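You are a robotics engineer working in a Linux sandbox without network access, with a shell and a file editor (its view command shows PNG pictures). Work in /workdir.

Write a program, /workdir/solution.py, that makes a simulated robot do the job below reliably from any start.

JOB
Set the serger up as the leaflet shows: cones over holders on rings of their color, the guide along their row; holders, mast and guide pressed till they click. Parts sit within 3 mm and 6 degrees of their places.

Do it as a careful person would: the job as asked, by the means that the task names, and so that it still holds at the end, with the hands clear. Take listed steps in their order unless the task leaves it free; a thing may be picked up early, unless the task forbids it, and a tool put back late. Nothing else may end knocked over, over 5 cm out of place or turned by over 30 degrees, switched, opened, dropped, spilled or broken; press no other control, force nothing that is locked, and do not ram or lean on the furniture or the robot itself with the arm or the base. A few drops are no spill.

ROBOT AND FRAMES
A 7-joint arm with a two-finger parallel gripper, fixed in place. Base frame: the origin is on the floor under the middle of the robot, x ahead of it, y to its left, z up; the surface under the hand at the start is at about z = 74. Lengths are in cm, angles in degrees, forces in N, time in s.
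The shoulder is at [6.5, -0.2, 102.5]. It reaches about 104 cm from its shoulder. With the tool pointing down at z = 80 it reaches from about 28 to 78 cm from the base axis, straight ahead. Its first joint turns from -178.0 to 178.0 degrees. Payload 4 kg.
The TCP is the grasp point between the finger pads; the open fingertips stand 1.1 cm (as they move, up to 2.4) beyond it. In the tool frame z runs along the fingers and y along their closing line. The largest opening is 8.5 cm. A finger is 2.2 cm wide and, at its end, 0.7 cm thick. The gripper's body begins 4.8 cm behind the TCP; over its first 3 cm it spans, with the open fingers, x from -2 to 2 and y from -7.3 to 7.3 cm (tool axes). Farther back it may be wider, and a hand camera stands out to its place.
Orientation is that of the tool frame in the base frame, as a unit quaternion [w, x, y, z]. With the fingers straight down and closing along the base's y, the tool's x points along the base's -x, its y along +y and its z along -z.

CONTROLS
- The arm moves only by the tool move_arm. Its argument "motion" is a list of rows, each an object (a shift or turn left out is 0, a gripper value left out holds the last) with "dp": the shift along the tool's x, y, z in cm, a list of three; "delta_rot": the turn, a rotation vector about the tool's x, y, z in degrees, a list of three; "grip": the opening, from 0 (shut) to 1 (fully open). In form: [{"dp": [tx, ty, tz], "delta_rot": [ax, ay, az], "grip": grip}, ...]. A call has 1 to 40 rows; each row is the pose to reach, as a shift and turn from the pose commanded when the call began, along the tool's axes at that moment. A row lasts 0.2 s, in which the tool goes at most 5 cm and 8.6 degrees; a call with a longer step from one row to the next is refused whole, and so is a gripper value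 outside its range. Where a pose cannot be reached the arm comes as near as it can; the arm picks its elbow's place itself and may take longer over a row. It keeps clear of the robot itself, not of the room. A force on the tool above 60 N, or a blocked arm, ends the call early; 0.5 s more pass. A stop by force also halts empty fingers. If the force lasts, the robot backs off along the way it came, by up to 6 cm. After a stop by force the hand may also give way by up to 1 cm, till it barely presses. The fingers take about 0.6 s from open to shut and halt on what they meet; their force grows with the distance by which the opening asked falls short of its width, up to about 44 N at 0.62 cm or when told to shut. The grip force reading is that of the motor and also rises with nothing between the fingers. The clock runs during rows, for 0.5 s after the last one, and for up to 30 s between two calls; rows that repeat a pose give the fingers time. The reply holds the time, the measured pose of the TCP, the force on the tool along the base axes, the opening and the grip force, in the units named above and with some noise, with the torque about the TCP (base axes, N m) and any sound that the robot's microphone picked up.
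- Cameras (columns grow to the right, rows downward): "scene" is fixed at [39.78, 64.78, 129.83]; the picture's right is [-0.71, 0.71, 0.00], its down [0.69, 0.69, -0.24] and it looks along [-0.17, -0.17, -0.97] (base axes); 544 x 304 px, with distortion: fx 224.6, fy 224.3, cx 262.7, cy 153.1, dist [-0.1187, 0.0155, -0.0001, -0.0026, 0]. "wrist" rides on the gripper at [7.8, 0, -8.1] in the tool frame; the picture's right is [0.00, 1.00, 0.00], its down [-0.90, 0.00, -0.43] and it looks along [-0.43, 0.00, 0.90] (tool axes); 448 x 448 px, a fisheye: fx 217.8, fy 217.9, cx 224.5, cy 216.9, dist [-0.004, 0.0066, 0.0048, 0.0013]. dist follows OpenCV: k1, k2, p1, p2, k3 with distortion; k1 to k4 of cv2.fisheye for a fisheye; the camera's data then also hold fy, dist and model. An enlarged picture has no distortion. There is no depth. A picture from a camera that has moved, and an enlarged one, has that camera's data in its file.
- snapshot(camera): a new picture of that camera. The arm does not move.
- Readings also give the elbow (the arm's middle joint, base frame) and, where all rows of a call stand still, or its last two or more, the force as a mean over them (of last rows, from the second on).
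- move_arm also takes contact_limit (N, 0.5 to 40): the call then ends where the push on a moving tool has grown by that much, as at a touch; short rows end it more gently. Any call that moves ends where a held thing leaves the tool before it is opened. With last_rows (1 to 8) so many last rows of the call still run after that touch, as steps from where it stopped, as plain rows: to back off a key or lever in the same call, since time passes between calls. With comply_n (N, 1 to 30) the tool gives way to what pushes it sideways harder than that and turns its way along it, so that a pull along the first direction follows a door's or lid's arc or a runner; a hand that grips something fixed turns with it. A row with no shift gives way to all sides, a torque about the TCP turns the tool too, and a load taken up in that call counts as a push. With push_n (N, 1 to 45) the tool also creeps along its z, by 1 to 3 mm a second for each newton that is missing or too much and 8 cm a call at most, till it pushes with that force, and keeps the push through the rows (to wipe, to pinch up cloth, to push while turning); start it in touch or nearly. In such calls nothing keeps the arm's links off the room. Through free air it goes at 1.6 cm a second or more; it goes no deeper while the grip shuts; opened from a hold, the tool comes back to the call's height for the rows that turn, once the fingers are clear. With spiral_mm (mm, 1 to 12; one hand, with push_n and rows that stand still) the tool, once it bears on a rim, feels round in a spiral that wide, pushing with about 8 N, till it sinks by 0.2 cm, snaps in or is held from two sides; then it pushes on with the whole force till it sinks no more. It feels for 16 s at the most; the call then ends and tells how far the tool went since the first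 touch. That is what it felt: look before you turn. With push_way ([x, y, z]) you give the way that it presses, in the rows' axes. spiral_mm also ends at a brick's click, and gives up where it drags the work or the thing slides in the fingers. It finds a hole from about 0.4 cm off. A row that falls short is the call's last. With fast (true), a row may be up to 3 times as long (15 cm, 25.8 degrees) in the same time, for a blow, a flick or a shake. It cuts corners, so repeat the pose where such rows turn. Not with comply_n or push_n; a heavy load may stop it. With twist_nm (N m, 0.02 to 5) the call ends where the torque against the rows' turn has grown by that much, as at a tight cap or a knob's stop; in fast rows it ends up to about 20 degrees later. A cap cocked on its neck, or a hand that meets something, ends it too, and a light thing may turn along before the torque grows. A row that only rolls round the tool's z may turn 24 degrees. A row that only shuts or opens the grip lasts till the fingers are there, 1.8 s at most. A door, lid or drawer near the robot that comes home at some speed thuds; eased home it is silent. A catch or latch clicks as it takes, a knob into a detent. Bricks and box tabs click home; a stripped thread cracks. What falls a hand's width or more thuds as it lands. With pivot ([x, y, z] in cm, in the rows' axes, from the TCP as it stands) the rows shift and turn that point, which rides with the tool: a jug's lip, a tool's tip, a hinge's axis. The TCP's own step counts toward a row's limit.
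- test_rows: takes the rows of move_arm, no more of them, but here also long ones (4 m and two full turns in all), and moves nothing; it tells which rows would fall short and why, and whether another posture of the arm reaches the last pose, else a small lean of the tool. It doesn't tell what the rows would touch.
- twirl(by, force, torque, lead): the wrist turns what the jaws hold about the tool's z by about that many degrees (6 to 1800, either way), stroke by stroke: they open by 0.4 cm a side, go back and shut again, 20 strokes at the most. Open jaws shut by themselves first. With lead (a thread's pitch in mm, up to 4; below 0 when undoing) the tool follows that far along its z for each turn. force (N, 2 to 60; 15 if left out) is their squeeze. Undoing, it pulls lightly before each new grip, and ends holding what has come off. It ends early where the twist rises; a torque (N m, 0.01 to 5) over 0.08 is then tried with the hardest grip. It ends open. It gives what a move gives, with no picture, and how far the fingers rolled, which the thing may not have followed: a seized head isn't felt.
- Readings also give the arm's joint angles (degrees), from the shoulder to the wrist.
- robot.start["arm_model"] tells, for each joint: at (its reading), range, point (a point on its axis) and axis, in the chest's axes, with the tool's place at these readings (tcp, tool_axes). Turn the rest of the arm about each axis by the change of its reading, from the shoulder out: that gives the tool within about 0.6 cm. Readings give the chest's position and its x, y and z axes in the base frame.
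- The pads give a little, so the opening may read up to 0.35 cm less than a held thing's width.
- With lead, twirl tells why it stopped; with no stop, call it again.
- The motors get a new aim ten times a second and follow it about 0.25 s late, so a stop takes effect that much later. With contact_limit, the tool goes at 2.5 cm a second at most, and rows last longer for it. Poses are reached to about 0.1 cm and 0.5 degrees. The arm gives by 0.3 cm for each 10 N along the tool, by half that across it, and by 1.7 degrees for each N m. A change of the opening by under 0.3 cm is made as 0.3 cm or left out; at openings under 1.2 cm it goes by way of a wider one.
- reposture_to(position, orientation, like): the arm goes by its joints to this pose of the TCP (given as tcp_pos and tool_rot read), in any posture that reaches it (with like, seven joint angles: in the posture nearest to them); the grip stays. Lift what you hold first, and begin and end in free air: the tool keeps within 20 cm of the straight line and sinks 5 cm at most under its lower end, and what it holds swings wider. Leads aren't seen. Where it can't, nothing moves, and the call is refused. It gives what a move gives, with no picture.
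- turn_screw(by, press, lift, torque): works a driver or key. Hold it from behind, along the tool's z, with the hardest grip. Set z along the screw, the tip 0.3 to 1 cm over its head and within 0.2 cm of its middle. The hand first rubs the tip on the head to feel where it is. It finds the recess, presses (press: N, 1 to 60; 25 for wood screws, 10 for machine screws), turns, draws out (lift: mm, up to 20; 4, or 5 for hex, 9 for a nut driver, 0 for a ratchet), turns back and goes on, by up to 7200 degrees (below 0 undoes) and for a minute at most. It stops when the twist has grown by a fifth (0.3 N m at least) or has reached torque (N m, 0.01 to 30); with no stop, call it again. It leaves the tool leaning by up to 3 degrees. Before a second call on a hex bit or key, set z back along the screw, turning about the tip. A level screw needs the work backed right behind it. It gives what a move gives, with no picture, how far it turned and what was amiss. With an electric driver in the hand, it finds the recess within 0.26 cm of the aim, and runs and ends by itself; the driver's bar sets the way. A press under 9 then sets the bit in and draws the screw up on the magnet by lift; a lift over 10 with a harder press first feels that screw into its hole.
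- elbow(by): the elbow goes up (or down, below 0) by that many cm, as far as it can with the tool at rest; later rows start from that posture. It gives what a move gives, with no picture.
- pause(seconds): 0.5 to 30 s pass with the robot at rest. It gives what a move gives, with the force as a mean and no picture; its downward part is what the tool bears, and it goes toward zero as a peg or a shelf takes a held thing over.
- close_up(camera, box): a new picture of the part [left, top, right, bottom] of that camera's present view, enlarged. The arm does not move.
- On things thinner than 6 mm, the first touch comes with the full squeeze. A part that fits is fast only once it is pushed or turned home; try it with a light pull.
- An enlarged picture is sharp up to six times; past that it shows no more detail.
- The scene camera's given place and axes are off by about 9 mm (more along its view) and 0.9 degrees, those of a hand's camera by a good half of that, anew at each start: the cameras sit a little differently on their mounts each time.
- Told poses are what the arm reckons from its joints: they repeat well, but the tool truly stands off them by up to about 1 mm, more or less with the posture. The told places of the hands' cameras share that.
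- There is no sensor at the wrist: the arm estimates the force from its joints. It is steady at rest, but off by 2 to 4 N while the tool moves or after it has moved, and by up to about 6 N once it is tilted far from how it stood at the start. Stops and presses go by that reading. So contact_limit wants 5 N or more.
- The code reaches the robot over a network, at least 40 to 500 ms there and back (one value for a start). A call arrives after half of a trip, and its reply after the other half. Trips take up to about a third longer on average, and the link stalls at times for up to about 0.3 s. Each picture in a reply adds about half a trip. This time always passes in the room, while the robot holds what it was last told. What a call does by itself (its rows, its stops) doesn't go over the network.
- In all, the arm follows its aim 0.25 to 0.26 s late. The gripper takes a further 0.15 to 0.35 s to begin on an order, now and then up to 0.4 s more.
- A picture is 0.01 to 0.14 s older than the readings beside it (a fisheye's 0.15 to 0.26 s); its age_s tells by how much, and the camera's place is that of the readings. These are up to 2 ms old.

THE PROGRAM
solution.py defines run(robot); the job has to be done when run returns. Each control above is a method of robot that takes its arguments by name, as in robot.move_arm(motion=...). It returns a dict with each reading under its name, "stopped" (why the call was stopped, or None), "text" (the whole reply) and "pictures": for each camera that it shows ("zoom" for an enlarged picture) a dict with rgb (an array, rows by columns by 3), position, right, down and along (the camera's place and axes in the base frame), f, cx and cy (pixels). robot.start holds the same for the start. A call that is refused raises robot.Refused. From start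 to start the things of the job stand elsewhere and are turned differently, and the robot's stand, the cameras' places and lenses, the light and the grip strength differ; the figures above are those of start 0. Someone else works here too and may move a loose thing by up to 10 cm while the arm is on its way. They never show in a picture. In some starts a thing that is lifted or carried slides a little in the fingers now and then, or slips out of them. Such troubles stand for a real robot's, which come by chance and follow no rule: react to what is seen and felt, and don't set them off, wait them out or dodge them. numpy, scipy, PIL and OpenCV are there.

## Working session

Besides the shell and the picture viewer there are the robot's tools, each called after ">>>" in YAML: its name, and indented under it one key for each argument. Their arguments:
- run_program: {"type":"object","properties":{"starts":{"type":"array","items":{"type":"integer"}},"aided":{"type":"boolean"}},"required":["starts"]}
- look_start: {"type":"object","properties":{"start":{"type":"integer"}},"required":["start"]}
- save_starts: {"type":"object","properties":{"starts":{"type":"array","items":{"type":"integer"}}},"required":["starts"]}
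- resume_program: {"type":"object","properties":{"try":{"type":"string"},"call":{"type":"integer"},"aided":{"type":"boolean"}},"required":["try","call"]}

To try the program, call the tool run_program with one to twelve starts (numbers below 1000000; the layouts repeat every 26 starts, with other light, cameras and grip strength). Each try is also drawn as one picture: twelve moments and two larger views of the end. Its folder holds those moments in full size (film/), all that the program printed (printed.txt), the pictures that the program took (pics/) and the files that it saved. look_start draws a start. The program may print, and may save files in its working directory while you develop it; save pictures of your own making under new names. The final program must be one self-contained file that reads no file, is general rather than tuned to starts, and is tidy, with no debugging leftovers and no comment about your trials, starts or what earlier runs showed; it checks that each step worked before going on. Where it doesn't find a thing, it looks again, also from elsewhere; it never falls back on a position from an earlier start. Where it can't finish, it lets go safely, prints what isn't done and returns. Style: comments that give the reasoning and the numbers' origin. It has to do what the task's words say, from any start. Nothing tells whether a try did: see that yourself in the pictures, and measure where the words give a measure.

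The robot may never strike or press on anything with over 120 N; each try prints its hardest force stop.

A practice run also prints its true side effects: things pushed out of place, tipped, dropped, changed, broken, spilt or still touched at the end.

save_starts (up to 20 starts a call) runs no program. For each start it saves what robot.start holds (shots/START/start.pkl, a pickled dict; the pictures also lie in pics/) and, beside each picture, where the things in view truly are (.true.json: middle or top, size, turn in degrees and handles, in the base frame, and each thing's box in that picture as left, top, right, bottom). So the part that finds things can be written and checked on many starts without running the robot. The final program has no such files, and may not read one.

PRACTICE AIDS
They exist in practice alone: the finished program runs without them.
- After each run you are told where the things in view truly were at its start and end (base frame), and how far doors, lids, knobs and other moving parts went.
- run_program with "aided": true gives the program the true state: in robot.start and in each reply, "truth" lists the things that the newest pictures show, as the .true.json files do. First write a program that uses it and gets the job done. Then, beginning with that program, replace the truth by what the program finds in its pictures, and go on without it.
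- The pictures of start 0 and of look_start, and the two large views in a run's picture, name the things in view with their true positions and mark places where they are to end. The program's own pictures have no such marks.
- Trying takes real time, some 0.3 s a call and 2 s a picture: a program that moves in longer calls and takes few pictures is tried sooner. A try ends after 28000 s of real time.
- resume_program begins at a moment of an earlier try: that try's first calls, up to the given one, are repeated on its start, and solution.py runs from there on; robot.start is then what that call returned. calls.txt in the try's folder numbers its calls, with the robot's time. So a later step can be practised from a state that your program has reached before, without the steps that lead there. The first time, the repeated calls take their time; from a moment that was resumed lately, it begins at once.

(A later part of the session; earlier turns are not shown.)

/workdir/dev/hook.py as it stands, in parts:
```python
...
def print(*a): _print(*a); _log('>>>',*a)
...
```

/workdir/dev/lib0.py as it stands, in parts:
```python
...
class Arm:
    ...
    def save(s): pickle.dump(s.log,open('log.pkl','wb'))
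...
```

View /workdir/runs/074_start186/film.png

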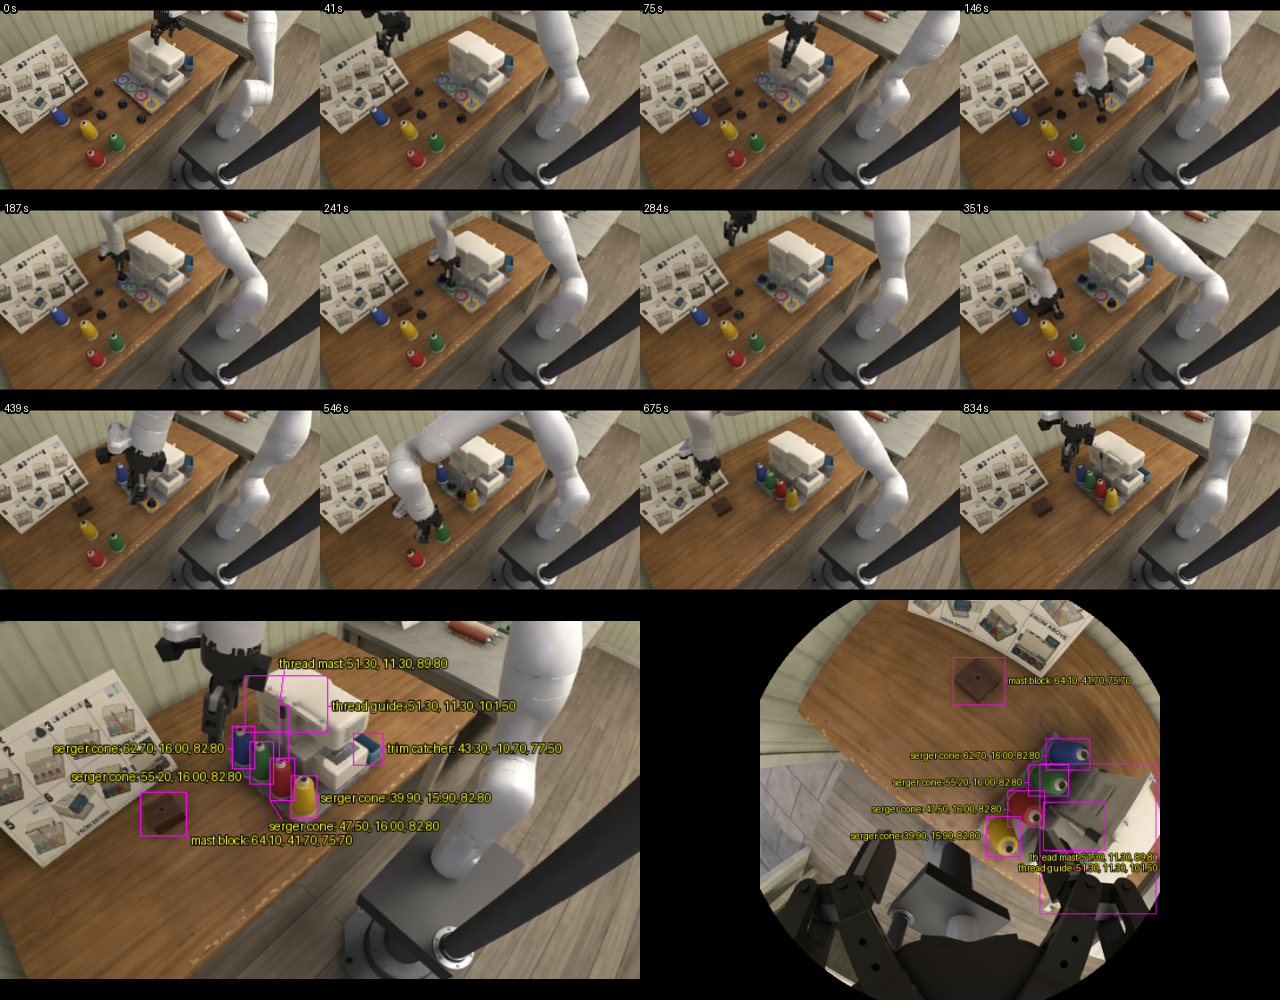

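```bash
cd /workdir; python - <<'E'
import glob
from PIL import Image, ImageDraw
fs=sorted(glob.glob('runs/07[345]_*/film.png'))
W=Image.new('RGB',(7*280,4*280))
for i,f in enumerate(fs):
    im=Image.open(f).convert('RGB').crop((760,600,1160,1000)).resize((280,280))
    ImageDraw.Draw(im).text((3,3),f.split('start')[1][:3],fill='white')
    W.paste(im,(i%7*280,i//7*280))
W.save('/tmp/ends.png'); print(len(fs))
E
```

```text
26
```

View /tmp/ends.png

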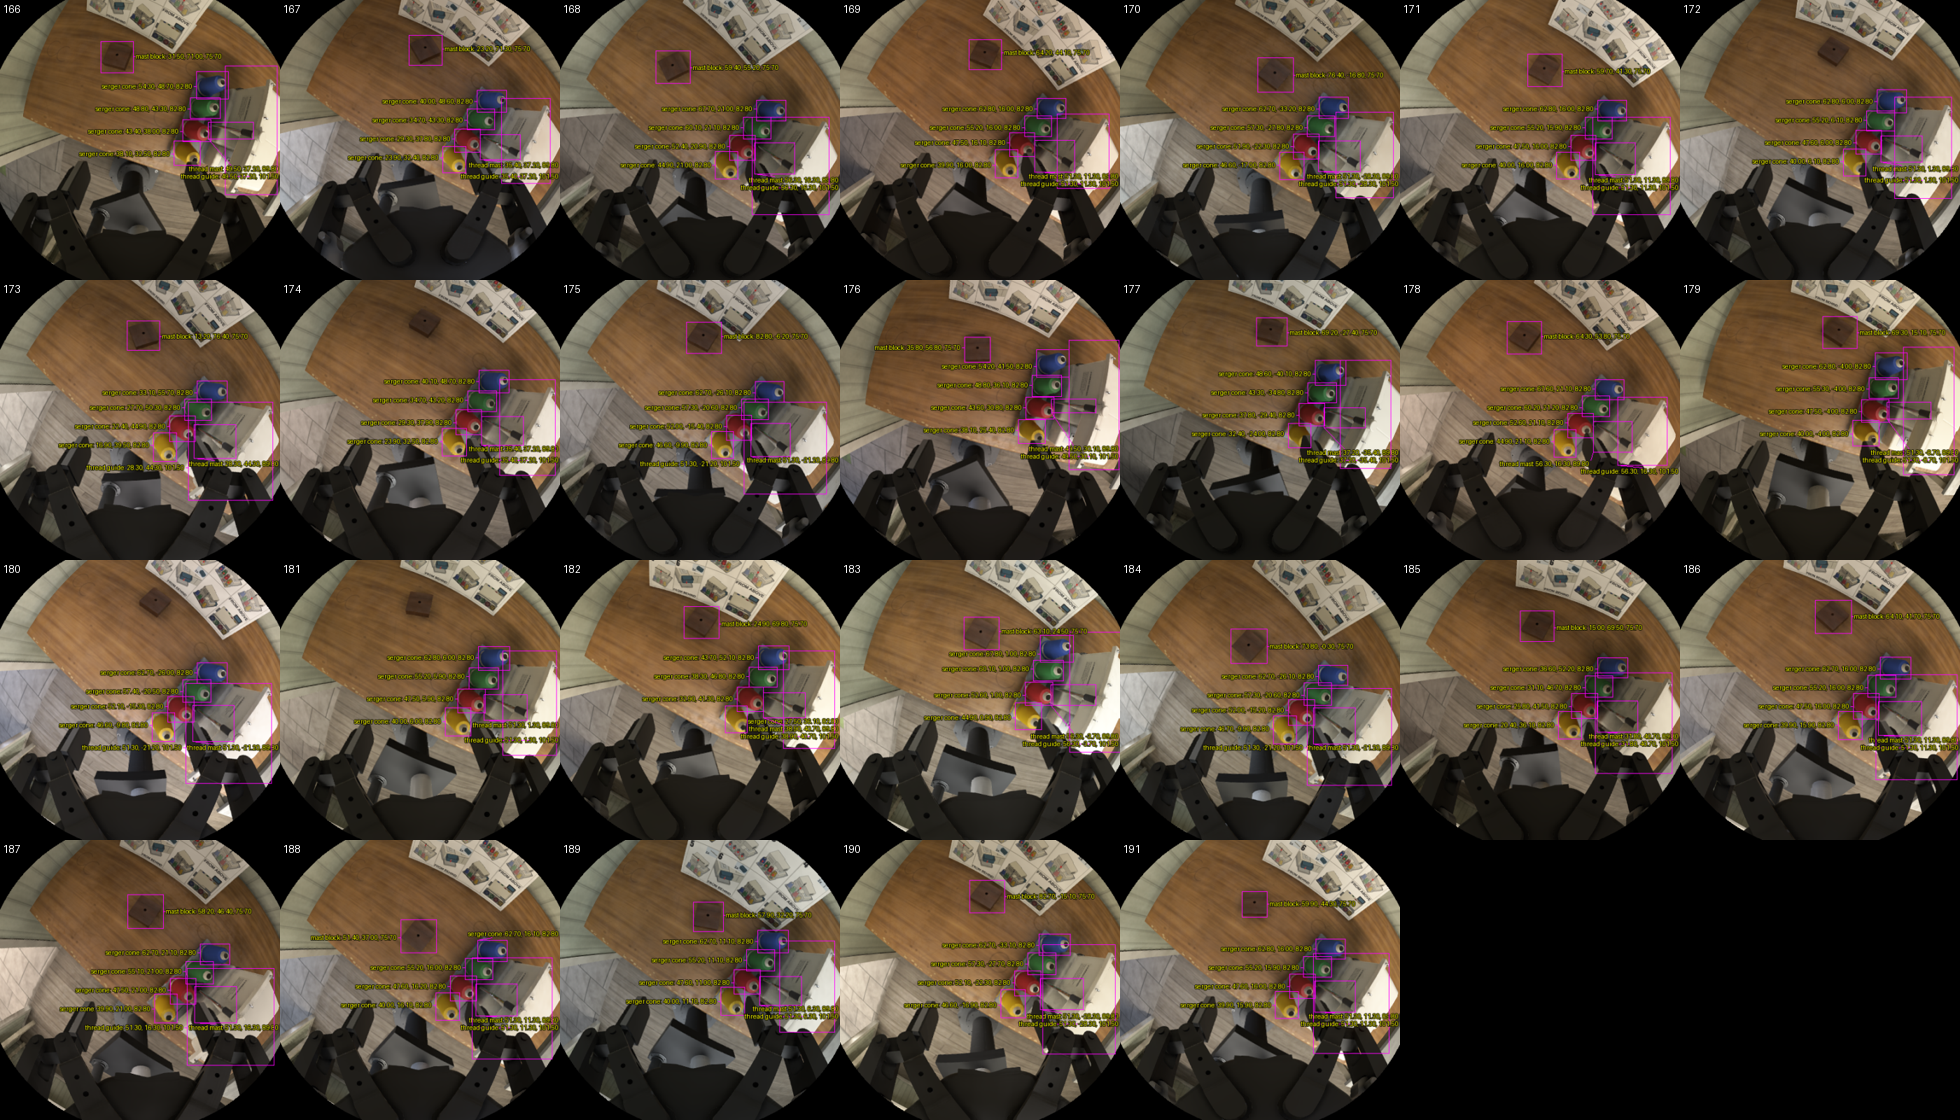

